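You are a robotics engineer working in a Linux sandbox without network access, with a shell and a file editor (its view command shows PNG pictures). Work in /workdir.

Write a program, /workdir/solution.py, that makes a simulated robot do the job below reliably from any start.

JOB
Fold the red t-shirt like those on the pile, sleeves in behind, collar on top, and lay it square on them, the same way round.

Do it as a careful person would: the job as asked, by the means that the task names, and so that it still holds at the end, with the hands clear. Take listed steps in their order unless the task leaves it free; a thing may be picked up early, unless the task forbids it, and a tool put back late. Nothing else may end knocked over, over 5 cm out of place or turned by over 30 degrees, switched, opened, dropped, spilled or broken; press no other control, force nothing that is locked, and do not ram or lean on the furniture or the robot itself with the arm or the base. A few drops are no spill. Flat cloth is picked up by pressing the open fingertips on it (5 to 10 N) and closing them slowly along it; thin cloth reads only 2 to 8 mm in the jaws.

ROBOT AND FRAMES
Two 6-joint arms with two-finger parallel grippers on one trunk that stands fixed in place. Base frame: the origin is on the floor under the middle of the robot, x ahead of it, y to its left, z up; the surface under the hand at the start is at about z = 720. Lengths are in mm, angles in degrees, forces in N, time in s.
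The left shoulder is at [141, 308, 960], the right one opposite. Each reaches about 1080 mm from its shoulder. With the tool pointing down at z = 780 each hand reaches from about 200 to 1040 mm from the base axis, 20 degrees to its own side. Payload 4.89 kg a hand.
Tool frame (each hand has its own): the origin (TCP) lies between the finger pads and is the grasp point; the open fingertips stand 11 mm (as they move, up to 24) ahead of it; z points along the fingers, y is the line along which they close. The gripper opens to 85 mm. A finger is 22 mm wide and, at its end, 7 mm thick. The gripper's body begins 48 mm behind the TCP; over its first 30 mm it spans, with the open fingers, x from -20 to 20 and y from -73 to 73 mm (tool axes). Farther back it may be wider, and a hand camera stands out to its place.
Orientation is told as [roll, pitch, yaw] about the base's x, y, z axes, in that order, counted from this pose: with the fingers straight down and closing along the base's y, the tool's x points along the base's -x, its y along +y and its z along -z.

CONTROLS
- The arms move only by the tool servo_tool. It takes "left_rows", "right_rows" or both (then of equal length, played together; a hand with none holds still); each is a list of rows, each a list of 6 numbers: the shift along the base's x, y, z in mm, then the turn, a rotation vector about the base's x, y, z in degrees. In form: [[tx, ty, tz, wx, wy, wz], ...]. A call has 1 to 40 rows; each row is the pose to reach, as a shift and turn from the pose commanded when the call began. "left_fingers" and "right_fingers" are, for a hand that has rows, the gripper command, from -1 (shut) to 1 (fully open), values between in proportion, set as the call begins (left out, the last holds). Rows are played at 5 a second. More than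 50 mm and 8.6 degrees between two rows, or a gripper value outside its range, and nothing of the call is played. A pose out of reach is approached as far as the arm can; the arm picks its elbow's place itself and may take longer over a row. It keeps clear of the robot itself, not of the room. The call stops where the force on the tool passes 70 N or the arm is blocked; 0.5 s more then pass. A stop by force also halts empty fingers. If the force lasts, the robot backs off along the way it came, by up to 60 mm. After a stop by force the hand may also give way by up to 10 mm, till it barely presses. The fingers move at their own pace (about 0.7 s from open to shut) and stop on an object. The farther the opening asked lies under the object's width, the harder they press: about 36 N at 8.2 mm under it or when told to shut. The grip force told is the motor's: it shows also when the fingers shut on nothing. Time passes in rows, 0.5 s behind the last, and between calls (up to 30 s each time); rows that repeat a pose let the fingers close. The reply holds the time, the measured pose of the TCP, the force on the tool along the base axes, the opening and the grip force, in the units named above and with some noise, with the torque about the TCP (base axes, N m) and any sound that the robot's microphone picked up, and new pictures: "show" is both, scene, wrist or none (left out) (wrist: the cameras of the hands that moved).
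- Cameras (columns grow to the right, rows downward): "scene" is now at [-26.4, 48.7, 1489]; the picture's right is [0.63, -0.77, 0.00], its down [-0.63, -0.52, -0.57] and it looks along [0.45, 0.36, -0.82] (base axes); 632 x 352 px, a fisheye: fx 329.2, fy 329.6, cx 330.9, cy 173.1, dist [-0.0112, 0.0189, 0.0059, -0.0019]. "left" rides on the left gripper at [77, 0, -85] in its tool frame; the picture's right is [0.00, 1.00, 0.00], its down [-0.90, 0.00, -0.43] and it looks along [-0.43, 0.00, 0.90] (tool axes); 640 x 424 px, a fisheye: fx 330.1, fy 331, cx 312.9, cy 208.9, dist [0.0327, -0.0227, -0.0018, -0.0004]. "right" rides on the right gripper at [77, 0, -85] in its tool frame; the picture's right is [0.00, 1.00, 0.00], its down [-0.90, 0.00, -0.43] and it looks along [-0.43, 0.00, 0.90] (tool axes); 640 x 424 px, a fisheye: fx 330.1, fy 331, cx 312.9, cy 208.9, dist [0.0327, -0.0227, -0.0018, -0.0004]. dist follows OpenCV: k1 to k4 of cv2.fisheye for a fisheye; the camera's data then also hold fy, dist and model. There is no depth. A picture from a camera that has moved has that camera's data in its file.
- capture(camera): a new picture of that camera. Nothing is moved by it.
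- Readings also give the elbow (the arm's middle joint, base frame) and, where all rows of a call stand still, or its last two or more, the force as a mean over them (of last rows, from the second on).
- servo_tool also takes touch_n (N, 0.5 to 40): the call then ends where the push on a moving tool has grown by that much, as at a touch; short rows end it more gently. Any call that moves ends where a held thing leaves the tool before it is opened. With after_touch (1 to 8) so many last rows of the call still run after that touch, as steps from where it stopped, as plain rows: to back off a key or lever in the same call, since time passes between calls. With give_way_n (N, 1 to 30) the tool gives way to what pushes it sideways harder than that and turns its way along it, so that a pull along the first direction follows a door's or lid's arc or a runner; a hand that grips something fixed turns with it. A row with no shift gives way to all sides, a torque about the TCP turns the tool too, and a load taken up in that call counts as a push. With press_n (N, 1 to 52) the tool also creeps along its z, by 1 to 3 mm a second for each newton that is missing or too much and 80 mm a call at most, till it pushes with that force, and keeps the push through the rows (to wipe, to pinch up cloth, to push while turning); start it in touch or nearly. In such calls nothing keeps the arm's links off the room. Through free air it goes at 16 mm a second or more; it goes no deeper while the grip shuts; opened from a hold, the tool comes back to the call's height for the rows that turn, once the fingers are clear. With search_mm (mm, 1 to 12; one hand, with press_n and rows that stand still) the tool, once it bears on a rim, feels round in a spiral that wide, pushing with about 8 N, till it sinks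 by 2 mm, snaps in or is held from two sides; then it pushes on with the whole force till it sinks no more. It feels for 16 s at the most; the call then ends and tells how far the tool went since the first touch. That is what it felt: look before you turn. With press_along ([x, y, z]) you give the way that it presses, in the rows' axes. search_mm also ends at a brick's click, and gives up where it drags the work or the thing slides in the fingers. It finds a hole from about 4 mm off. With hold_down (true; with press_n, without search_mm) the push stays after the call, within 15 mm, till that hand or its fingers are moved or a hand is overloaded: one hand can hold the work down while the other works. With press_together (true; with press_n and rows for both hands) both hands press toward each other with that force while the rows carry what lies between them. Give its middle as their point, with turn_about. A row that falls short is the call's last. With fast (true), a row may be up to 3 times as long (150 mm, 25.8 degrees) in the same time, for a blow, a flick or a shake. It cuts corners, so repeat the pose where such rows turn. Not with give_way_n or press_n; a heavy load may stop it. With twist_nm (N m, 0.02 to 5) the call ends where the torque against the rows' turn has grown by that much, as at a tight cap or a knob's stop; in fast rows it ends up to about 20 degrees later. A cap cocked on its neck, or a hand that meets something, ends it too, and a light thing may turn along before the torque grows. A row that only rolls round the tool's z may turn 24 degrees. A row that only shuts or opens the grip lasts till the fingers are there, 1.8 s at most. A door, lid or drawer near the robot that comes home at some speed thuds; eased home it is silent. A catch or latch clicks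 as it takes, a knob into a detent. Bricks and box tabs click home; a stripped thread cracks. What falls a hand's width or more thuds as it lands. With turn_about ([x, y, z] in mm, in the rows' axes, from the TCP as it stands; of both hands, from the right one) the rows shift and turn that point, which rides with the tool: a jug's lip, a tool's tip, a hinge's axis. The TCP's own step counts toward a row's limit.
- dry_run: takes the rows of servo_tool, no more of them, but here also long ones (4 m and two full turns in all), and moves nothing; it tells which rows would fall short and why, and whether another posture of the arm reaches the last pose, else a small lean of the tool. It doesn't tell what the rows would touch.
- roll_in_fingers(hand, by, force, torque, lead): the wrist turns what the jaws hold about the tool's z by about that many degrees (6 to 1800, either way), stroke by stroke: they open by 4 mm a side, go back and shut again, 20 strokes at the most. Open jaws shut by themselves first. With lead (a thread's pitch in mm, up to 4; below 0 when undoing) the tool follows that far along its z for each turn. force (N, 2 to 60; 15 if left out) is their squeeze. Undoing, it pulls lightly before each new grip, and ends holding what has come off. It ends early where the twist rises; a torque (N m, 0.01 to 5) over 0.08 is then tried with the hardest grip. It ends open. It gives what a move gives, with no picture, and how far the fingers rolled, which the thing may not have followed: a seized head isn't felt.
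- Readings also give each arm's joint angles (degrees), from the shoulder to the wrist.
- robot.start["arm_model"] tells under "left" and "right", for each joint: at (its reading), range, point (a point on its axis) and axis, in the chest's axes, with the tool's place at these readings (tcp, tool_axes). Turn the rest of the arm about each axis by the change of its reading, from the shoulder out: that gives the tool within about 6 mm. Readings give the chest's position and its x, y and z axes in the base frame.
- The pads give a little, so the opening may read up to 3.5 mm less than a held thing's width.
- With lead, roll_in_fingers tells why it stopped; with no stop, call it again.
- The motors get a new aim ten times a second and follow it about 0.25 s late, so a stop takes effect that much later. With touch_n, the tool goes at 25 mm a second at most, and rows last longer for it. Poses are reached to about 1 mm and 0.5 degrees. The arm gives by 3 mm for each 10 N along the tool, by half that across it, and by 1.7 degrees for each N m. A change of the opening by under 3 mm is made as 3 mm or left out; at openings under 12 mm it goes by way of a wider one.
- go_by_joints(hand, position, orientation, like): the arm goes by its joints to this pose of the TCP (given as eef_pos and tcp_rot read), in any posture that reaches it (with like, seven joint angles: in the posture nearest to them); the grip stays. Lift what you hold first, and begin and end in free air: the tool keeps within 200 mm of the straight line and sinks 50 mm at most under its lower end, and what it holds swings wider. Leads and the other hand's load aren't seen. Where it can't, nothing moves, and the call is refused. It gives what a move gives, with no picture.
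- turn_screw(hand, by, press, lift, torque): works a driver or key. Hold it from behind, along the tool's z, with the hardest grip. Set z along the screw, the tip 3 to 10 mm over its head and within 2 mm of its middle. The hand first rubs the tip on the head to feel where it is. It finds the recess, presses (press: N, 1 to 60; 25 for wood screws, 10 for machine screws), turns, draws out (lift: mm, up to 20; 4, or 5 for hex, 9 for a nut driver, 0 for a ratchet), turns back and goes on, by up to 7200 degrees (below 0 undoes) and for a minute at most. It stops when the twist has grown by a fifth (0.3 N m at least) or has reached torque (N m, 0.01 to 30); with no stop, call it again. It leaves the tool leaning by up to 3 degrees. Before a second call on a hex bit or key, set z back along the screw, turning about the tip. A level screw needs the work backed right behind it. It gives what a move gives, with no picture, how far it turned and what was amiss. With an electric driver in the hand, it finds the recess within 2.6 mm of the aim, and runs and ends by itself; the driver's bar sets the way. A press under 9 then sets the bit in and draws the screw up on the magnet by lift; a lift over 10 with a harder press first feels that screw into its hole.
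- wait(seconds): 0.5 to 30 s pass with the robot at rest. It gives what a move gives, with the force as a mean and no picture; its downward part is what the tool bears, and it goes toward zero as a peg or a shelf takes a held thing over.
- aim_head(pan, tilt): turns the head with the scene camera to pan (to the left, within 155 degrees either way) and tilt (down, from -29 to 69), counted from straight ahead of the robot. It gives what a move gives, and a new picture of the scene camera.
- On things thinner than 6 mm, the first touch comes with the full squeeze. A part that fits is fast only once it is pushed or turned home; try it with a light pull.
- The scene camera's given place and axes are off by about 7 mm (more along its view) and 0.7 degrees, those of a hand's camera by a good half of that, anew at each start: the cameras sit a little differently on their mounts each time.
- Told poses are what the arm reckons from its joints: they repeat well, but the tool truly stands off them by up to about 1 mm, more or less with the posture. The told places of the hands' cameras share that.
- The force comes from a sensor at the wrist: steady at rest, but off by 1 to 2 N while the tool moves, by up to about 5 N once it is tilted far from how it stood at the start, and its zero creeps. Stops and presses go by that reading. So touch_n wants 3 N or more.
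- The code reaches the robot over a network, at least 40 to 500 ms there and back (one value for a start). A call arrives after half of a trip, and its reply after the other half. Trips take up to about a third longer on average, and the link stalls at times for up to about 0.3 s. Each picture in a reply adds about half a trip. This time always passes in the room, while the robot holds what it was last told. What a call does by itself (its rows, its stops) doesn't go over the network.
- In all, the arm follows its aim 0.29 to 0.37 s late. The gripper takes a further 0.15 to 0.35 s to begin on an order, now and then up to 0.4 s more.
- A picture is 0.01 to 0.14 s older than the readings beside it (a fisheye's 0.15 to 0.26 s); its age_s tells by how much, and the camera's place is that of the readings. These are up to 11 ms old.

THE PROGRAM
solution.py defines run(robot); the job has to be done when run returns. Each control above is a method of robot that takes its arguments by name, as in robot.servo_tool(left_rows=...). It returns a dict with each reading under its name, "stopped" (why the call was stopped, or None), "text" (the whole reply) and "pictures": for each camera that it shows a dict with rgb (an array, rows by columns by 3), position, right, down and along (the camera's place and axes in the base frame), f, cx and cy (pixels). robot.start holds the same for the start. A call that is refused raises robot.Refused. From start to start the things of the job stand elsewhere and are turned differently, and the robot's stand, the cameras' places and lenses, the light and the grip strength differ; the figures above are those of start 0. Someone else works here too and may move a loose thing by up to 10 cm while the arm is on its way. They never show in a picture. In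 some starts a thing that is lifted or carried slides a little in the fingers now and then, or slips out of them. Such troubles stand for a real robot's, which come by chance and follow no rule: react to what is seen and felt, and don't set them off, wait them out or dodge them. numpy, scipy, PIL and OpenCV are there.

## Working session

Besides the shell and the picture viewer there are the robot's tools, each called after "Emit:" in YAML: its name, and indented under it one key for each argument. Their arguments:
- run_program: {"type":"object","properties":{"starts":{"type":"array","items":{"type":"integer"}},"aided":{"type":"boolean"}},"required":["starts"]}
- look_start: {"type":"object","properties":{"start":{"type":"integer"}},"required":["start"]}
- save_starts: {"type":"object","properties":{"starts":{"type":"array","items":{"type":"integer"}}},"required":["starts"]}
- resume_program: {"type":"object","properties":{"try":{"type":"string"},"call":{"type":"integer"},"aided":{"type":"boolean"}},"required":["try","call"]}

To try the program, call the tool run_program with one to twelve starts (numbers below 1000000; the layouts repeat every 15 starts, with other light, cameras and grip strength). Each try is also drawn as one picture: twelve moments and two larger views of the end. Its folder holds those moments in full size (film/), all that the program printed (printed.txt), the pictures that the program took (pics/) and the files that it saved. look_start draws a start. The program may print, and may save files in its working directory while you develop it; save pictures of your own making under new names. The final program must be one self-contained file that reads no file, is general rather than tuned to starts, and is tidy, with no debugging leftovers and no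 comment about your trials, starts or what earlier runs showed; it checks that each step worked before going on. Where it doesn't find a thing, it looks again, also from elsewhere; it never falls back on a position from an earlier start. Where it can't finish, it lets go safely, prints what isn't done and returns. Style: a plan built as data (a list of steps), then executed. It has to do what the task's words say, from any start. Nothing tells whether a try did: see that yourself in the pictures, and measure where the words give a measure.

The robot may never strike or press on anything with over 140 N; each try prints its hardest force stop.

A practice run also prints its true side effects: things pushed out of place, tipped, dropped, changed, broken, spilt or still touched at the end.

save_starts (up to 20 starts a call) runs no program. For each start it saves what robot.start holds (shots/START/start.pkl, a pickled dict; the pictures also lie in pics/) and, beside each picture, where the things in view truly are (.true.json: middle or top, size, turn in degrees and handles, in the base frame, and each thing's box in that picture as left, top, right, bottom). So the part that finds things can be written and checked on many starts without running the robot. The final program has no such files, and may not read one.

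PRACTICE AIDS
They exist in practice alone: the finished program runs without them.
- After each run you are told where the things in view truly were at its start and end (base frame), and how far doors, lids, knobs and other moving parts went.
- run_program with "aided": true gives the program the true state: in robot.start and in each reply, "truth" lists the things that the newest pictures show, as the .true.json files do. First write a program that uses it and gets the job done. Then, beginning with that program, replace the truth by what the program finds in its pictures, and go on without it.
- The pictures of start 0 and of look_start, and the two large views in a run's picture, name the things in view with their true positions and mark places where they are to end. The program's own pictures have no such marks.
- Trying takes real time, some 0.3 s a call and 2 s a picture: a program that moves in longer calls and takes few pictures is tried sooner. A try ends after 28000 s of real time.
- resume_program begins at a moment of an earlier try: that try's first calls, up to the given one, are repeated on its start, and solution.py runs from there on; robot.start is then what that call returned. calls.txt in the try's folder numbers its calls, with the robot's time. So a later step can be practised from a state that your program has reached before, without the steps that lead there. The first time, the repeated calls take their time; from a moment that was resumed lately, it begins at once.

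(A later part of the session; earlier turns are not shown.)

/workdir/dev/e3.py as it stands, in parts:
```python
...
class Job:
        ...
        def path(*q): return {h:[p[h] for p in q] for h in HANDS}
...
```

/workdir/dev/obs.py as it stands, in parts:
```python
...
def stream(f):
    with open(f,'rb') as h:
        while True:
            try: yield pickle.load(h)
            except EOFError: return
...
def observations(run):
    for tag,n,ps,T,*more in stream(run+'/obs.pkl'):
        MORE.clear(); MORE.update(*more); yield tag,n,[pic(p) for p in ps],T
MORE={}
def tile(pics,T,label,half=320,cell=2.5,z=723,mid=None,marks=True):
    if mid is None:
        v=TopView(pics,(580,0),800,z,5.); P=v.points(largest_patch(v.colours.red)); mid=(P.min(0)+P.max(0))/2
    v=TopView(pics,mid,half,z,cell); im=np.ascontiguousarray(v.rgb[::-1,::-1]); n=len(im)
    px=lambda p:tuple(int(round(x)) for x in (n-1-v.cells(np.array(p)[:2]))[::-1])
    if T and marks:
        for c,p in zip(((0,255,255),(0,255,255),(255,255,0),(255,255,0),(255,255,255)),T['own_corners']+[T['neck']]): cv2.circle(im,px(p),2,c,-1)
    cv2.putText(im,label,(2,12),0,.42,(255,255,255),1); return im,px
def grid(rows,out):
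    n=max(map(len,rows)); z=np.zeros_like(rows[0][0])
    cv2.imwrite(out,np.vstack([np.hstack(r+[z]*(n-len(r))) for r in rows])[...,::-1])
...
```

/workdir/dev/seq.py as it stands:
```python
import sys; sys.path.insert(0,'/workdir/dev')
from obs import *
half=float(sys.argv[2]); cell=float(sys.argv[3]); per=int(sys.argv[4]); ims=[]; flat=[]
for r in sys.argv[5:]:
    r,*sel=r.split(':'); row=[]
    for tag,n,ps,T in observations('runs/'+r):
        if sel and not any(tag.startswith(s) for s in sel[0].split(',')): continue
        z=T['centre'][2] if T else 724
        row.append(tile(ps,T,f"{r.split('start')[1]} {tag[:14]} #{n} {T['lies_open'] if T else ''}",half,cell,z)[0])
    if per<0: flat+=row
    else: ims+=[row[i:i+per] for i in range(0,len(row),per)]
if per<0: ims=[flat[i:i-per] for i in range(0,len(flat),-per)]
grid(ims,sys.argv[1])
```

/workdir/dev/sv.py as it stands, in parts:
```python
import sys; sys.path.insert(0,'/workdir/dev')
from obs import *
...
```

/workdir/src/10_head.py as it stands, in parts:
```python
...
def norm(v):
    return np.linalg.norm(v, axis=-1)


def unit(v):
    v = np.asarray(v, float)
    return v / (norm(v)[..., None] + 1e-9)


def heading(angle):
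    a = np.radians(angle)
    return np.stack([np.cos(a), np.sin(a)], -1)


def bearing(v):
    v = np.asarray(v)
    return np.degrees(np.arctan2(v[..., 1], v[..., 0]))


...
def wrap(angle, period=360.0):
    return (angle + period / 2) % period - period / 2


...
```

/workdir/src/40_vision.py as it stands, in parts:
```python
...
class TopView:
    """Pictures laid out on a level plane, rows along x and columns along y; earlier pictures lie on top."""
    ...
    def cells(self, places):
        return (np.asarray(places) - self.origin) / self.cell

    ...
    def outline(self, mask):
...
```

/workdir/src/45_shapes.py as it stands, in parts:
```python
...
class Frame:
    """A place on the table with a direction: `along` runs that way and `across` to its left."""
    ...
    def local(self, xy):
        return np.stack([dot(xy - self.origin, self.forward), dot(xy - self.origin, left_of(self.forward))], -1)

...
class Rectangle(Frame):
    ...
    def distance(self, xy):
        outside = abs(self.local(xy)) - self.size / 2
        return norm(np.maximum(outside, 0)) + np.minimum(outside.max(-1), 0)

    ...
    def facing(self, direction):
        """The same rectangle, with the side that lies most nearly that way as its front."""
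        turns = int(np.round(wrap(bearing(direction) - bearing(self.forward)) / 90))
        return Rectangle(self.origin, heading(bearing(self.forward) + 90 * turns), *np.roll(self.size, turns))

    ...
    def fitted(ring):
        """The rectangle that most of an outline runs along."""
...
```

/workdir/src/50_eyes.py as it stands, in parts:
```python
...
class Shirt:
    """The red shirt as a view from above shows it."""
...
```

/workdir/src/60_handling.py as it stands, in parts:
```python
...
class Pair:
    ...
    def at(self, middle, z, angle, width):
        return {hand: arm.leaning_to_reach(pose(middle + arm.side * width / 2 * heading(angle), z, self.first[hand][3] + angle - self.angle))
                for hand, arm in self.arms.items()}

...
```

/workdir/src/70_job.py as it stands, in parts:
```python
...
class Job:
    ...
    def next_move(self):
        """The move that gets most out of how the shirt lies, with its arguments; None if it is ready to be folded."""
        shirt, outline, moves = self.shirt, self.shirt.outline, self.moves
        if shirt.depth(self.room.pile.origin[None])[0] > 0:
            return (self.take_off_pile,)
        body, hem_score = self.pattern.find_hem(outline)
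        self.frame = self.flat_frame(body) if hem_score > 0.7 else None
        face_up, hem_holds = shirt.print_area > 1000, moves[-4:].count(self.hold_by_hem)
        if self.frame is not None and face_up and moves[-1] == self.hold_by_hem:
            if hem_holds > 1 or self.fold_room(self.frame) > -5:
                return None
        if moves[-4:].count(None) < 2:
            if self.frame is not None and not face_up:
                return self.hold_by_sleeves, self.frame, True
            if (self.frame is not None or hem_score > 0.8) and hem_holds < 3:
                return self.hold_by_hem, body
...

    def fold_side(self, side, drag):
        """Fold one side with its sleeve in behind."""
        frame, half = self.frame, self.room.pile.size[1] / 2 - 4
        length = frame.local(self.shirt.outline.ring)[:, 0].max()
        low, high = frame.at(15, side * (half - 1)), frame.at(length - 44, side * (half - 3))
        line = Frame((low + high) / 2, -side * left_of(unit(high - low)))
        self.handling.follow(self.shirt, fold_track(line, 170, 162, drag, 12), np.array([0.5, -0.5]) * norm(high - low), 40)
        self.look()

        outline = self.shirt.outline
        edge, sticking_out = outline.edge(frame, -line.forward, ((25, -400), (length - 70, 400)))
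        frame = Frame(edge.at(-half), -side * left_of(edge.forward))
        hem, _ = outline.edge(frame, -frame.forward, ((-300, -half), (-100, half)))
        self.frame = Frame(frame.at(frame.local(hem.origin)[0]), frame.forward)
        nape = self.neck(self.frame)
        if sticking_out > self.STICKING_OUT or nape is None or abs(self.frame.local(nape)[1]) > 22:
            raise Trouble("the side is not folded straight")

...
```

View /workdir/view/a.png

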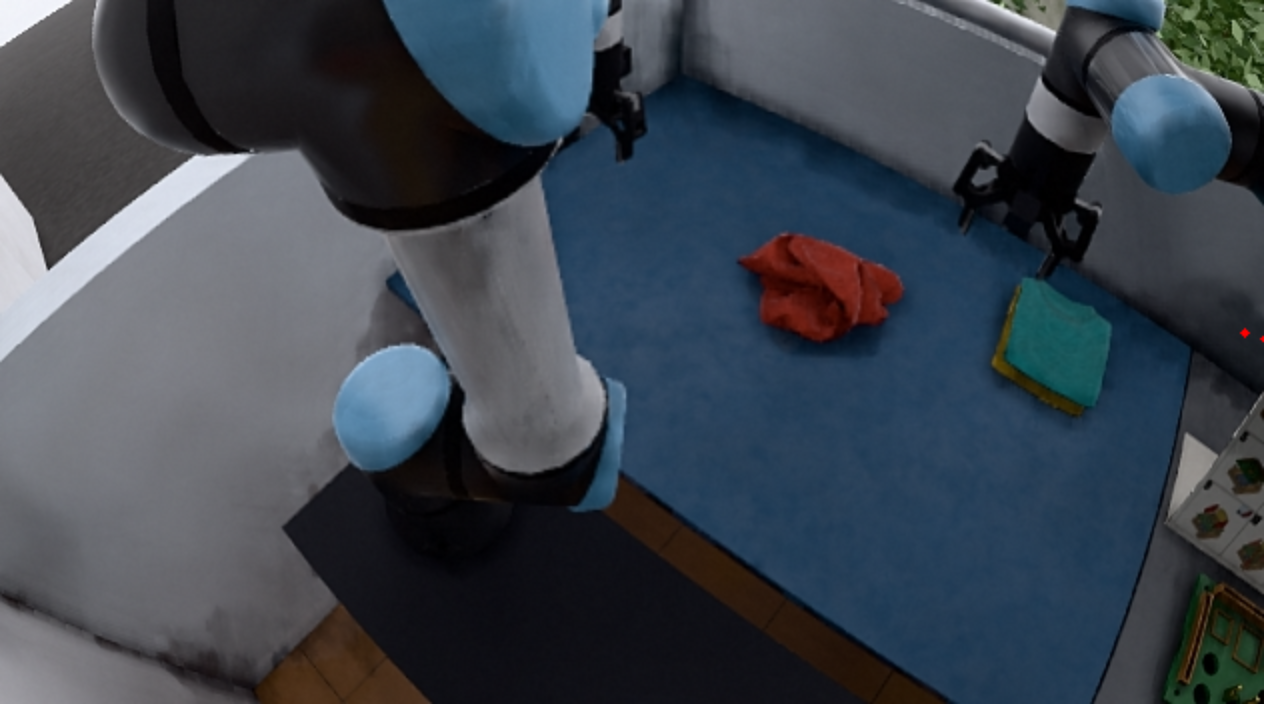

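View /workdir/view/b.png

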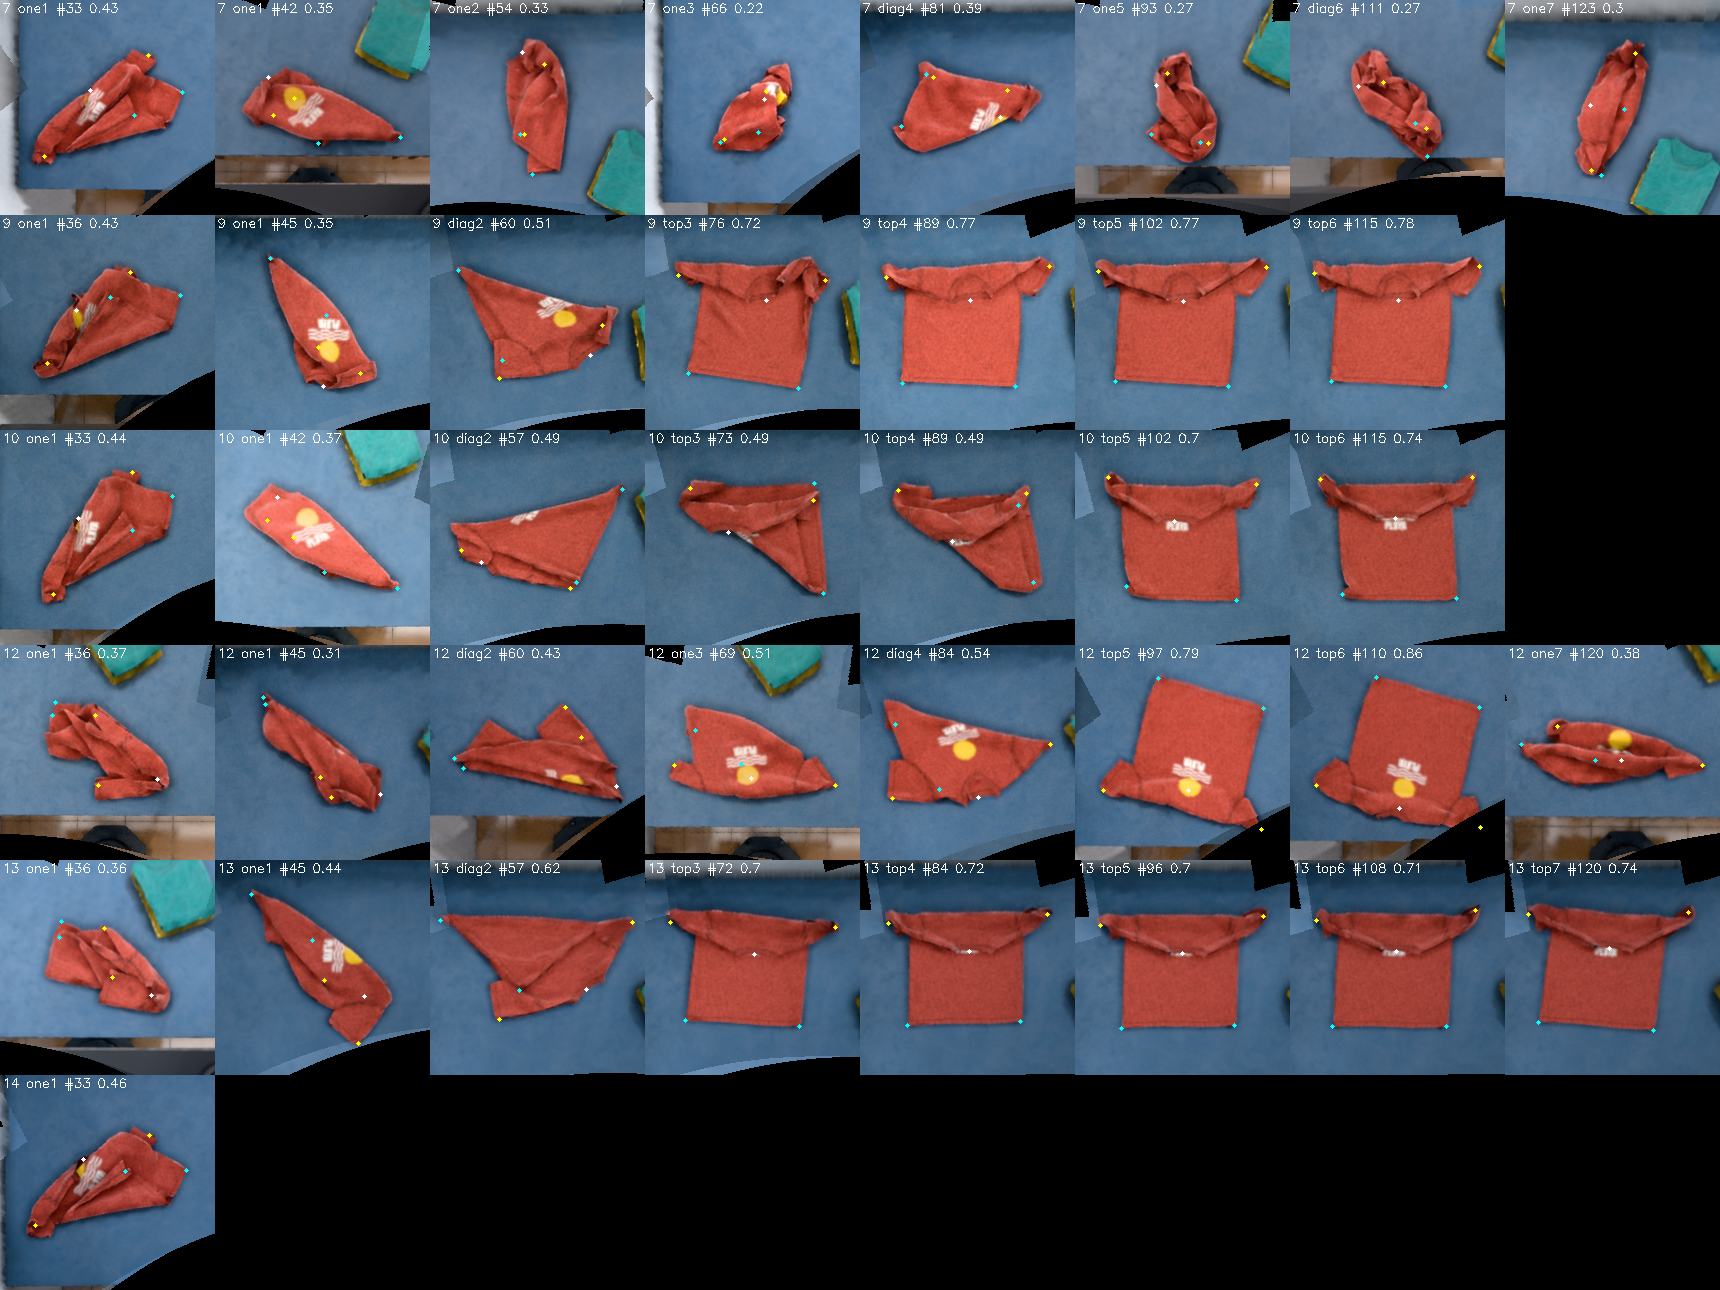

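```bash
cd /workdir && cat dev/sv.py dev/obs.py | head -80; cat > dev/fin.py <<'EOF'
"""fin.py out RUN... : every view of a packet on the pile, against the true pile"""
import sys,re,ast; sys.path.insert(0,'/workdir/dev')
from sv import *
ims=[]
for r in sys.argv[2:]:
  O=[(o,dict(MORE)) for o in observations('runs/'+r)]
  t=[t for q in stream(f'runs/{r}/shots.pkl') for t in q[2].get('truth') or [] if 'teal' in t['name']]
  last=-99
  for (tag,n,ps,T),M in O:
    if M['z']<760 or n-last<7: continue
    last=n
    S=Rectangle(M['pile'].mean(0),unit(M['pile'][0]-M['pile'][1]),norm(M['pile'][0]-M['pile'][1]),norm(M['pile'][1]-M['pile'][2])); row=[]
    P=Rectangle(t[-1]['centre'][:2],heading(t[-1]['yaw']+90),229,189) if t else Rectangle(S.origin,S.forward,229,189)
    sh=Shirt(TopView(ps,P.origin,220,772,1.)); L=P.local(sh.outline.ring); K=Rectangle.fitted(sh.outline.ring).facing(P.forward)
    print(r,n,tag[:4],f"back {L[:,0].min()+114.5:4.0f} front {L[:,0].max()-114.5:4.0f} right {L[:,1].min()+94.5:4.0f} left {L[:,1].max()-94.5:4.0f} fit {K.size.round()} turn {wrap(bearing(K.forward)-bearing(P.forward)):.1f} out {K.distance(sh.outline.ring).max():.0f}",
          *([f"| mid {P.local(np.array(T['centre'][:2])).round()} top {T['top_z']} hem {P.local(np.array(T['own_corners'])[:2,:2]).round().tolist()} neck {P.local(np.array(T['neck'][:2])).round()} pile {P.local(S.origin).round()} {wrap(bearing(S.forward)-bearing(P.forward)):.1f}"] if T else []))
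    g=np.arange(160,-160,-1.); pts=P.at(g[:,None]+0*g,g[None]+0*g[:,None]); v=TopView(ps,P.origin,240,772,1.); im=cv2.remap(v.rgb,v.cells(pts)[...,::-1].astype('f4'),None,cv2.INTER_LINEAR)
    cv2.rectangle(im,(160-94,160-114),(160+94,160+114),(255,255,255),1); cv2.putText(im,f"{r} #{n} {tag[:4]}",(2,12),0,.45,(255,255,255))
    if T:
        for c,q in zip(((0,255,255),(0,255,255),(255,255,0),(255,255,0)),T['own_corners']): cv2.circle(im,tuple((160-P.local(np.array(q[:2]))[::-1]).astype(int).tolist()),2,c,-1)
    ims.append(im)
grid([ims[i:i+4] for i in range(0,len(ims),4)],sys.argv[1])
EOF
rm view/a.png view/b.png; python3 dev/fin.py view/a.png 022_start{15,17,19,20,23,18,27,25,28,16}
```

```text
import sys; sys.path.insert(0,'/workdir/dev')
from obs import *
def handpose(p):
    A=np.array([p['right'],p['down'],p['along']]); B=np.array([[0,1,0],[-.903,0,-.43],[-.43,0,.903]])
    T=A.T@B; pos=np.array(p['position'])-T@np.array([77,0,-85.])
    R=Rotation.from_matrix(T*[-1,1,-1]); return pose_from_reading(pos,R.as_euler('xyz',degrees=True),0)
def pictures(run):
    for n,tag,res in stream(run+'/shots.pkl'):
        for c,p in res['pictures'].items(): yield n,tag,c,Picture(p,None if c=='scene' else handpose(p)),res
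if __name__=='__main__':
    rows=[]
    for r in sys.argv[2:]:
        ps=[p for n,tag,c,p,res in pictures(r) if tag=='start' and n>0][:6]
        rows.append([cv2.resize(p.rgb,(320,212)) for p in ps])
    grid(rows,sys.argv[1])
import glob,pickle,types,sys
exec(''.join(open(f).read() for f in sorted(glob.glob('/workdir/src/[1-5]*.py'))))
def stream(f):
    with open(f,'rb') as h:
        while True:
            try: yield pickle.load(h)
            except EOFError: return
def pic(d):
    p=Picture.__new__(Picture); p.__dict__.update(d); return p
def observations(run):
    for tag,n,ps,T,*more in stream(run+'/obs.pkl'):
        MORE.clear(); MORE.update(*more); yield tag,n,[pic(p) for p in ps],T
MORE={}
def tile(pics,T,label,half=320,cell=2.5,z=723,mid=None,marks=True):
    if mid is None:
        v=TopView(pics,(580,0),800,z,5.); P=v.points(largest_patch(v.colours.red)); mid=(P.min(0)+P.max(0))/2
    v=TopView(pics,mid,half,z,cell); im=np.ascontiguousarray(v.rgb[::-1,::-1]); n=len(im)
    px=lambda p:tuple(int(round(x)) for x in (n-1-v.cells(np.array(p)[:2]))[::-1])
    if T and marks:
        for c,p in zip(((0,255,255),(0,255,255),(255,255,0),(255,255,0),(255,255,255)),T['own_corners']+[T['neck']]): cv2.circle(im,px(p),2,c,-1)
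    cv2.putText(im,label,(2,12),0,.42,(255,255,255),1); return im,px
def grid(rows,out):
    n=max(map(len,rows)); z=np.zeros_like(rows[0][0])
    cv2.imwrite(out,np.vstack([np.hstack(r+[z]*(n-len(r))) for r in rows])[...,::-1])
if __name__=='__main__':
    grid([[tile(ps,T,f"{r.split('start')[1]} {tag} #{n} {T['lies_open'] if T else ''}",300,2.8)[0] for tag,n,ps,T in observations(r) if tag!='heap'][:8] for r in sys.argv[2:]],sys.argv[1])
022_start15 166 lift back   -7 front    4 right  -36 left   10 fit [221. 208.] turn -1.4 out 22 | mid [-11.  -5.] top 794.0 hem [[69.0, 37.0], [68.0, -86.0]] neck [106.  -1.] pile [-1. -0.] -0.2
022_start17 131 haul back   19 front    9 right  -13 left   24 fit [198. 216.] turn -5.2 out 15 | mid [11.  8.] top 802.0 hem [[107.0, 79.0], [96.0, -56.0]] neck [120.  -4.] pile [ 4. 12.] 6.0
022_start19 146 haul back    5 front   11 right  -28 left  -16 fit [198. 197.] turn -7.0 out 15 | mid [  0. -18.] top 810.0 hem [[113.0, 15.0], [51.0, -95.0]] neck [110. -41.] pile [ 0. -3.] 0.8
022_start20 134 haul back    3 front   -2 right  -24 left    8 fit [202. 214.] turn -0.3 out 16 | mid [-8. -7.] top 805.0 hem [[88.0, 59.0], [73.0, -49.0]] neck [ 98. -21.] pile [-2. -3.] -0.2
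022_start23 133 haul back    2 front    9 right  -29 left    5 fit [212. 205.] turn -5.4 out 10 | mid [-1. -4.] top 798.0 hem [[99.0, 37.0], [74.0, -88.0]] neck [112.  -9.] pile [ 1. -3.] -0.1
022_start18 120 lift back    4 front   -1 right  -18 left   10 fit [213. 197.] turn -1.8 out 10 | mid [-7. -2.] top 798.0 hem [[88.0, 58.0], [78.0, -57.0]] neck [107.  -8.] pile [ 0. -2.] 0.6
022_start27 120 lift back   -5 front   -9 right  -11 left    7 fit [211. 193.] turn 1.9 out 10 | mid [-16.  -1.] top 799.0 hem [[85.0, 53.0], [84.0, -61.0]] neck [96.  3.] pile [-3. -0.] 0.6
022_start25 129 lift back   -6 front   -9 right  -12 left    1 fit [214. 192.] turn 0.3 out 10 | mid [-13.  -6.] top 798.0 hem [[61.0, 32.0], [73.0, -49.0]] neck [100. -13.] pile [-3. -1.] 1.2
022_start28 124 lift back   -7 front   -5 right  -17 left    5 fit [213. 194.] turn 0.3 out 15 | mid [-15.  -4.] top 797.0 hem [[85.0, 32.0], [83.0, -82.0]] neck [101.   9.] pile [-2.  1.] 1.7
022_start16 131 haul back    3 front   13 right  -40 left    0 fit [199. 209.] turn -14.7 out 12 | mid [  6. -13.] top 801.0 hem [[125.0, 33.0], [82.0, -84.0]] neck [106. -43.] pile [-3.  0.] 0.7
022_start16 242 lift back    0 front  -11 right   -8 left   15 fit [204. 199.] turn -0.9 out 11 | mid [-12.   2.] top 796.0 hem [[91.0, 35.0], [85.0, -71.0]] neck [98. 14.] pile [-4. -1.] -0.2
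```

View /workdir/view/a.png

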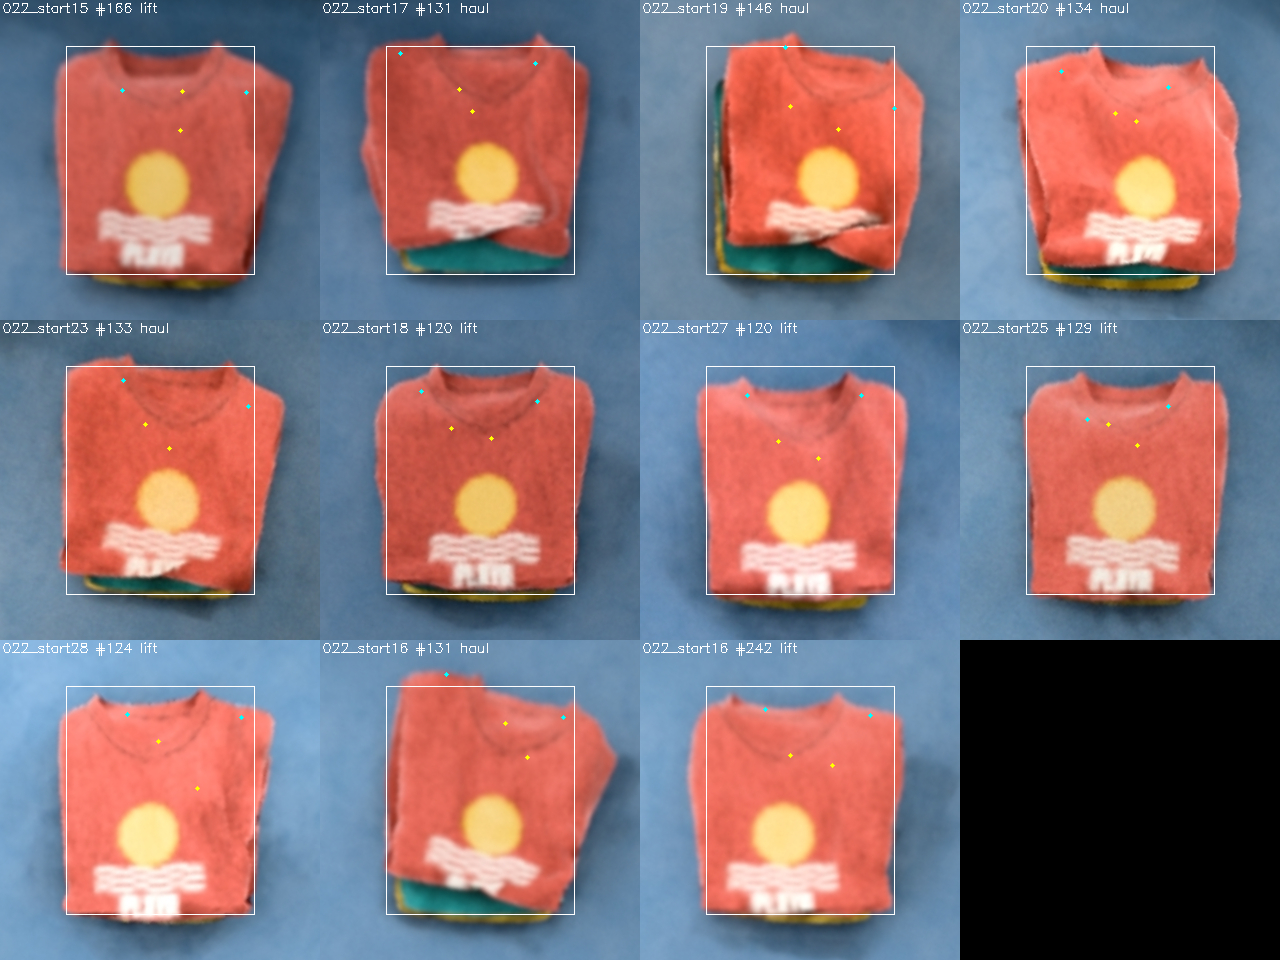

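```bash
cd /workdir && cat > dev/fs.py <<'EOF'
"""fs.py out RUN... : flat shirt and side folds, upright in the shirt's frame"""
import sys,re,ast; sys.path.insert(0,'/workdir/dev')
from sv import *
ims=[]
for r in sys.argv[2:]:
    O=list(observations('runs/'+r))
    for i,(tag,n,ps,T) in enumerate(O):
        nxt=O[i+1][0] if i+1<len(O) else ''
        if not(tag=='fold_side' or (nxt=='fold_side' and tag=='hold_by_hem')) or (i and n-O[i-1][1]<7): continue
        C=np.array(T['own_corners'])[:,:2]; neck=np.array(T['neck'][:2]); mid=np.array(T['centre'][:2])
        sh=Shirt(TopView(ps,mid,400,727,2.)); 
        f=unit(neck-C[:2].mean(0)) if tag!='fold_side' else unit(neck-(C[:2].mean(0)))
        if tag=='fold_side': f=Rectangle.fitted(sh.outline.ring).facing(f).forward
        F=Frame(neck,f); a=np.arange(50,-450,-2.); c=np.arange(200,-200,-2.); pts=F.at(a[:,None]+0*c,c[None]+0*a[:,None]); v=TopView(ps,mid,400,727,1.5)
        im=cv2.remap(v.rgb,v.cells(pts)[...,::-1].astype('f4'),None,cv2.INTER_LINEAR)
        for s in (94,-94): cv2.line(im,(100+s//2,14),(100+s//2,250),(255,255,255),1)
        for col,q in zip(((0,255,255),(0,255,255),(255,255,0),(255,255,0)),C): l=F.local(q); cv2.circle(im,(int(100-l[1]/2),int(25-l[0]/2)),2,col,-1)
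        cv2.putText(im,f"{r.split('start')[1]} #{n} {tag[-4:]}",(2,12),0,.45,(255,255,255)); ims.append(im)
grid([ims[i:i+9] for i in range(0,len(ims),9)],sys.argv[1])
EOF
python3 dev/fs.py view/b.png 022_start{15,20,23,18,19,27,25,28,16,17,26,21}; for s in 16 19 20; do echo == $s; grep -A28 -m1 '>> stack' runs/022_start$s/log.txt | cut -c1-330 | grep -v '^#\|^CTX\|^OBS'; done
```

```text
== 16
>> stack
  = pile R([ 575.8 -341.3] -5.3 [224.9 187.5])
  = folded R([631.4  36.4] -179.3 [444.3 185.3])
>> lift R([631.4  36.4] -179.3 [444.3 185.3]) R([ 575.8 -341.3] -5.3 [224.9 187.5]) 761.60
  = lift False
>> haul R([631.4  36.4] -179.3 [444.3 185.3])
  = haul False
>> stop_over R([631.4  36.4] -179.3 [444.3 185.3])
>> lift R([631.4  36.4] -179.3 [444.3 185.3]) R([388.4 116.3] 150.0 [224.9 187.5]) 720.00
   dry: every row is in reach
  = can_follow True
  = has_moved False
  = has_moved False
  = lift True
  = folded R([391.9 123.4] 151.1 [234.4 204.8])
>> lift R([391.9 123.4] 151.1 [234.4 204.8]) R([ 575.8 -341.3] -5.3 [224.9 187.5]) 761.60
  = lift False
>> haul R([391.9 123.4] 151.1 [234.4 204.8])
== 19
>> stack
  = pile R([ 597.8 -298.4] 12.8 [227.2 187. ])
  = folded R([591.7  97.4] 176.2 [432.5 183.9])
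>> lift R([591.7  97.4] 176.2 [432.5 183.9]) R([ 597.8 -298.4] 12.8 [227.2 187. ]) 762.20
  = lift False
>> haul R([591.7  97.4] 176.2 [432.5 183.9])
  = haul False
>> stop_over R([591.7  97.4] 176.2 [432.5 183.9])
>> lift R([591.7  97.4] 176.2 [432.5 183.9]) R([392.2 110.2] 150.0 [227.2 187. ]) 720.00
   dry: every row is in reach
  = can_follow True
  = has_moved False
  = has_moved False
  = lift True
  = folded R([388.1 112.5] 149.2 [237.  189.9])
>> lift R([388.1 112.5] 149.2 [237.  189.9]) R([ 597.8 -298.4] 12.8 [227.2 187. ]) 762.20
  = lift False
>> haul R([388.1 112.5] 149.2 [237.  189.9])
== 20
>> stack
  = pile R([ 825.2 -190.3] 12.8 [228.1 189.5])
  = folded R([598.6 225.1] -1.6 [435.  187.1])
>> lift R([598.6 225.1] -1.6 [435.  187.1]) R([ 825.2 -190.3] 12.8 [228.1 189.5]) 766.14
  = lift False
>> haul R([598.6 225.1] -1.6 [435.  187.1])
  = haul False
>> stop_over R([598.6 225.1] -1.6 [435.  187.1])
>> lift R([598.6 225.1] -1.6 [435.  187.1]) R([881.8  74.3] 15.0 [228.1 189.5]) 720.00
   dry: every row is in reach
  = can_follow True
  = has_moved False
  = has_moved False
  = lift True
  = folded R([880.   72.6] 15.1 [220.  205.8])
>> lift R([880.   72.6] 15.1 [220.  205.8]) R([ 825.2 -190.3] 12.8 [228.1 189.5]) 766.14
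  = lift False
>> haul R([880.   72.6] 15.1 [220.  205.8])
```

View /workdir/view/b.png

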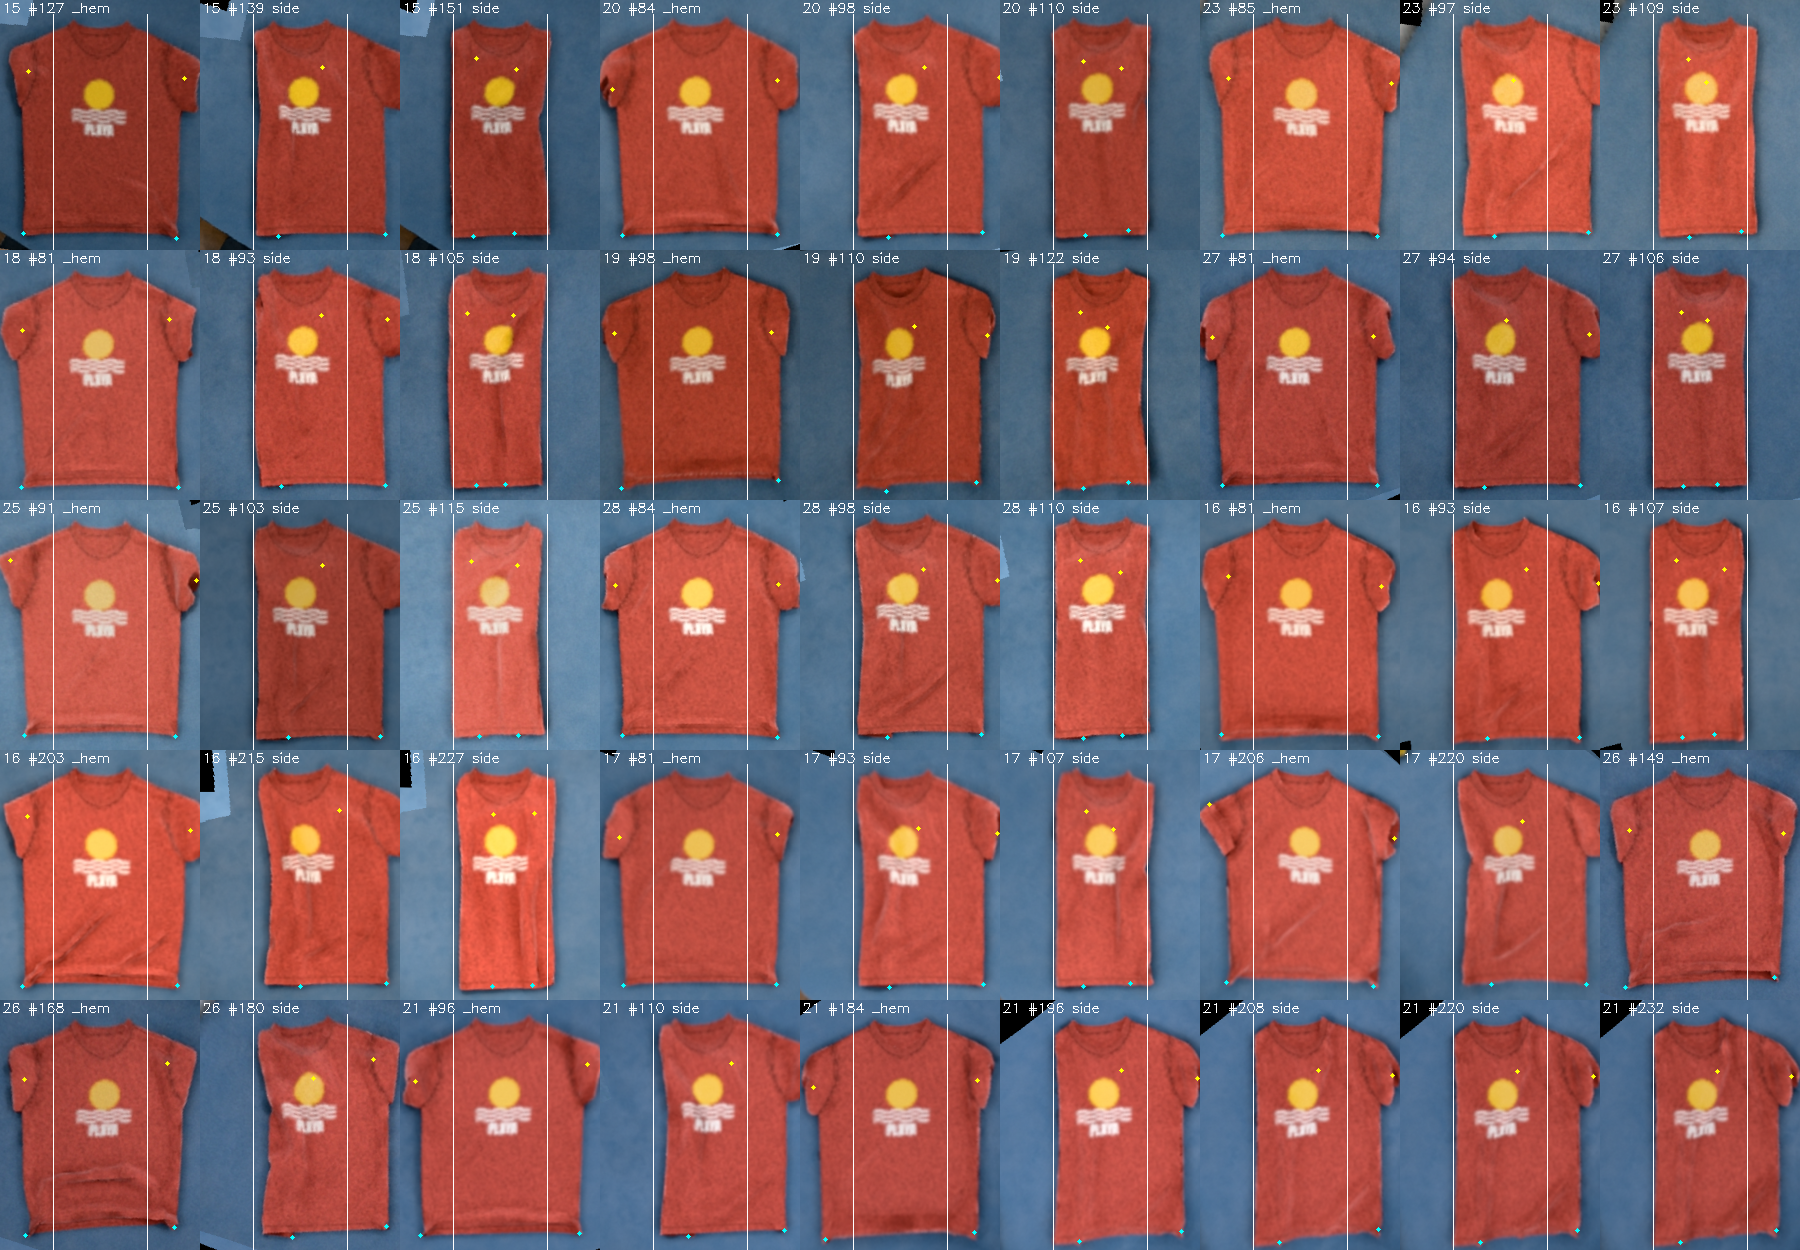

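```bash
cd /workdir && python3 dev/seq.py view/a.png 190 1.25 -5 022_start{17,19,16,20,23}:lift; grep -h 'haul merit' runs/022_start{17,19,16,20,23}/log.txt; cat dev/y2.py; cat dev/tv.py; sed -n '/^#19[6-9]/,/^#208/p' runs/022_start21/log.txt | cut -c1-260 | head -40
```

```text
  haul merit -50.35 side -1 from [ 679.6 -316.3] yaws [ 10.9  16.9  19.2  18.5  14.5   6.2  -8.5 -30.7 -55. ]
  haul merit -40.40 side -1 from [472.7 146.9] yaws [-210.8 -228.9  112.3   94.3   77.6   61.5   45.5   29.2   12.8]
  haul merit -44.79 side -1 from [478.9 167.3] yaws [-208.9 -232.9  103.8   84.4   68.    52.5   35.8   16.3   -5.3]
  haul merit -25.00 side -1 from [848.  -19.9] yaws [15.1 19.6 22.9 24.9 25.3 24.3 21.8 17.9 12.8]
  haul merit -38.90 side -1 from [ 631.9 -327.1] yaws [ 17.1  16.8  14.7  11.    5.   -4.1 -17.4 -35.2 -55.1]
VAR=dict(inset=22,opening=70,lean=15,tilt=25,end=22,along=-60,straight=300,prof=([0,30,150,200,330],[784,787,812,812,752]))
def run(robot):
    robot=Rec(robot); J,c=resumed(robot); VAR.update(c['var']); guarded(lambda:trial(robot,J,c))
def trial(robot,J,c):
    V=VAR; P=J.room.pile; P.size=np.array([229.,189]); H=J.handling; hands=J.hands; J.eyes.has_moved=lambda *a:False
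    J.look(np.array(c['near']),z=736); ring=J.shirt.outline.ring
    K=Rectangle.fitted(ring).facing(heading(V.get('fw',10))).reaching(ring); log('packet',_fmt(K))
    grip=K.at(V['along'],V['inset']-K.size[1]/2); u0=unit(K.origin-grip); off=wrap(bearing(u0)-bearing(K.forward))
    end=P.at(V['along'],V['end']-K.size[1]/2); u1=heading(bearing(P.forward)+off)
    L=V.get('L',150); s=np.linspace(0,1,15)[:,None]; a,d=grip+L*u0,end+L*u1; k=norm(d-a); b,cc=a-k*u0*V.get('k0',.33),d+k*u1*V.get('k1',.45)
    curve=(1-s)**3*a+3*s*(1-s)**2*b+3*s*s*(1-s)*cc+s**3*d; back=-unit((1-s)**2*(b-a)+2*s*(1-s)*(cc-b)+s*s*(d-cc)); line=curve-L*back
    togo=np.r_[np.cumsum(norm(np.diff(line,axis=0))[::-1])[::-1],0]; z=np.minimum(np.interp(P.distance(line),[0,30,130],[812,812,752]),np.interp(togo,[0,30,150],[784,787,812])); z[0]=TABLE+8
    ang=np.degrees(np.unwrap(np.radians(bearing(back))))-off
    lean=V['tilt']*back; lean[0]=V['lean']*left_of(K.forward)
    path=with_tips_at(line,z,ang,lean)
    h='right'; path=max(H.either_way(h,path),key=lambda p:J.room.for_hands({h:p}).min()); log('room',J.room.for_hands({h:path}).round()); log(path)
    robot.aim_head(pan=-10,tilt=50)
    ax=tool_axes(path[0])[:,2]; p0=path[0].copy(); p0[:3]+=(24-fingertip_reach(V['opening']))*ax*[1,1,0]
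    hands.travel({h:raised(p0,810)},grips={h:V['opening']}); hands.move({h:[raised(p0,768)]})
    hands.move({h:[raised(p0,730)]},speed=25,touch_n=V.get('touch',7),show='wrist'); H.taken={h:raised(hands.at[h],hands.at[h][2]+V.get('up',2))}
    hands.move({h:[H.taken[h]]},grips={h:0.},show='wrist')
    n=len(path)
    for a,b in ((1,n-8),(n-8,n-5),(n-5,n-3),(n-3,n)): H.carry({h:path[a:b]},V.get('speed',110),spin=35,show='both')
    H.let_go(-left_of(P.forward),30)
    J.look(P.origin,z=780); robot.capture(camera='scene')
"""tv.py out RUN... : scene pictures of a trial + top views with the pile's outline"""
import sys; sys.path.insert(0,'/workdir/dev')
from sv import *
rows=[]
for r in sys.argv[2:]:
    r,*crop=r.split(':'); r='runs/'+r; x0,y0,w=map(int,crop[0].split(',')) if crop else (150,0,352)
    row=[cv2.resize(p.rgb[y0:y0+w,x0:x0+w],(300,300),interpolation=cv2.INTER_CUBIC) for n,tag,c,p,res in pictures(r) if c=='scene' and n>0][1:]
    for tag,n,ps,T in observations(r):
        z=MORE['z']; im,px=tile(ps,T,f"{r[5:8]} {tag[:12]} #{n} top {T['top_z'] if T else ''}",180,1.2,z)
        if z>760: cv2.polylines(im,[np.array([px(q) for q in MORE['pile']])],True,(255,255,255),1)
        row.append(im)
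    rows+=[row[i:i+5] for i in range(0,len(row),5)]
grid(rows,sys.argv[1])
rows=[]
for r in sys.argv[2:]:
    row=[cv2.resize(p.rgb,(400,265)) for n,tag,c,p,res in pictures('runs/'+r.split(':')[0]) if c!='scene' and n>4 and 'left_eef_pos' in res]
    rows+=[row[i:i+4] for i in range(0,len(row),4)]
if rows:
    grid(rows,'/tmp/w.png'); a,b=cv2.imread(sys.argv[1]),cv2.imread('/tmp/w.png'); w=max(a.shape[1],b.shape[1])
    cv2.imwrite(sys.argv[1],np.vstack([np.pad(x,((0,0),(0,w-x.shape[1]),(0,0))) for x in (a,b)]))
#197 [2672] t=395.5 n=8 right=-0.06 left=-0.06  |l 459 349 812.0 r -0 0 -19 F 0 0 -0 w40.4 |r 812 217 811.0 r 21 -12 -21 F 1 -0 0 w40.4
   dry: every row is in reach
  = can_follow True
  = has_moved False
  = has_moved False
#200 [2679] t=397.0 n=1   |l 459 349 765.6 r 0 0 -19 F 0 1 -1 w40.4 |r 813 216 764.2 r 21 -12 -22 F 1 -0 1 w40.4
#201 [2694] t=398.7 n=6 touch_n=6 touch |r 813 216 753.4 r 21 -12 -22 F 1 1 2 w40.4
#202 [2716] t=400.6 n=6 touch_n=6 touch |l 458 349 745.1 r 0 0 -19 F 0 0 1 w40.4
#203 [2744] t=403.2 n=1 right=-1.0 left=-1.0  |l 459 348 746.5 r 0 -0 -19 F 1 1 5 w3.6 |r 813 216 754.1 r 21 -12 -22 F 1 -0 1 w0.0
!! trouble in fold_side the fingers shut on nothing
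#204 [2782] t=407.8 n=10 left=0.18  |l 459 349 899.0 r 0 -0 -19 F 0 0 -1 w49.6
#205 [2816] t=411.2 n=10 right=0.18  |r 813 216 900.0 r 21 -12 -22 F 1 -1 0 w49.6
  = put_down None
#206 [2819] t=414.1 n=8 left=1.0 right=1.0  |l 530 312 1219.2 r -12 6 20 F 0 -0 -0 w85.2 |r 520 33 1220.2 r 16 -5 20 F 1 -1 0 w85.2
OBS fold_side 208 [614.  235.4] area 109840.0 print 6424.0 {'centre': [595.0, 237.0, 726.0], 'top_z': 749.0, 'own_corners': [[794.0, 87.0, 722.0], [841.0, 281.0, 722.0], [562.0, 415.0, 721.0], [500.0, 280.0, 721.0]], 'lies_open': 0.72, 'neck': [402.0, 278.0, 7
CTX 208 {'at': [530.0, 312.0, 1220.0], 'right': [520.0, 33.0, 1220.0], 'error': {'left': [8.07, 0.27], 'right': [-9.45, -7.17]}, 'mat': [594.2, 89.6, 89.29, 1207.6, 808.7], 'pile': [721.4, -167.2, -14.72, 232.0, 192.9], 'top': 761.6000365540392, 'near': [614.0
>> fold_side -1 0
#209 [2829] t=417.9 n=8 right=-0.06 left=-0.06  |l 460 350 810.5 r 0 0 -19 F -0 0 -1 w39.6 |r 815 218 811.7 r 21 -12 -22 F 1 -0 1 w40.0
   dry: every row is in reach
  = can_follow True
  = has_moved False
  = has_moved False
#212 [2835] t=419.3 n=1   |l 461 350 765.1 r 0 0 -19 F 1 1 -1 w39.6 |r 815 218 766.4 r 21 -12 -22 F 0 0 1 w40.0
#213 [2850] t=421.0 n=6 touch_n=6 touch |r 815 217 751.6 r 21 -12 -22 F 0 -0 2 w40.0
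#214 [2873] t=422.9 n=6 touch_n=6 touch |l 461 350 745.1 r 0 0 -19 F 0 2 1 w40.0
#215 [2905] t=425.5 n=1 right=-1.0 left=-1.0  |l 461 350 746.4 r 0 -0 -19 F 0 -0 5 w3.6 |r 815 218 752.5 r 21 -12 -22 F 1 -0 1 w0.0
!! trouble in fold_side the fingers shut on nothing
#216 [2944] t=429.7 n=10 left=0.18  |l 460 350 899.5 r 0 0 -19 F 0 0 -1 w50.0
#217 [2967] t=433.3 n=10 right=0.18  |r 815 217 900.4 r 21 -12 -22 F 0 0 -0 w50.4
  = put_down None
#218 [2971] t=436.3 n=8 left=1.0 right=1.0  |l 532 313 1219.9 r -11 6 20 F 1 -0 -1 w85.2 |r 520 32 1220.6 r 16 -5 20 F 1 -1 1 w85.2
OBS fold_side 220 [613.  235.4] area 109264.0 print 6360.0 {'centre': [596.0, 238.0, 726.0], 'top_z': 749.0, 'own_corners': [[793.0, 87.0, 722.0], [841.0, 277.0, 722.0], [566.0, 417.0, 721.0], [501.0, 281.0, 721.0]], 'lies_open': 0.72, 'neck': [402.0, 281.0, 7
CTX 220 {'at': [532.0, 313.0, 1220.0], 'right': [521.0, 33.0, 1220.0], 'error': {'left': [8.07, 0.27], 'right': [-9.45, -7.17]}, 'mat': [594.2, 89.6, 89.29, 1207.6, 808.7], 'pile': [721.4, -167.2, -14.72, 232.0, 192.9], 'top': 761.6000365540392, 'near': [613.0
>> fold_side -1 0
#221 [2981] t=440.0 n=8 right=-0.06 left=-0.06  |l 460 350 810.9 r -0 0 -19 F 1 0 -1 w39.6 |r 814 218 812.8 r 21 -12 -21 F 1 -0 1 w40.0
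   dry: every row is in reach
  = can_follow True
  = has_moved False
  = has_moved False
#224 [2987] t=441.4 n=1   |l 460 350 765.0 r 0 0 -19 F 1 1 -0 w39.6 |r 814 218 766.2 r 21 -12 -21 F 1 0 0 w40.4
```

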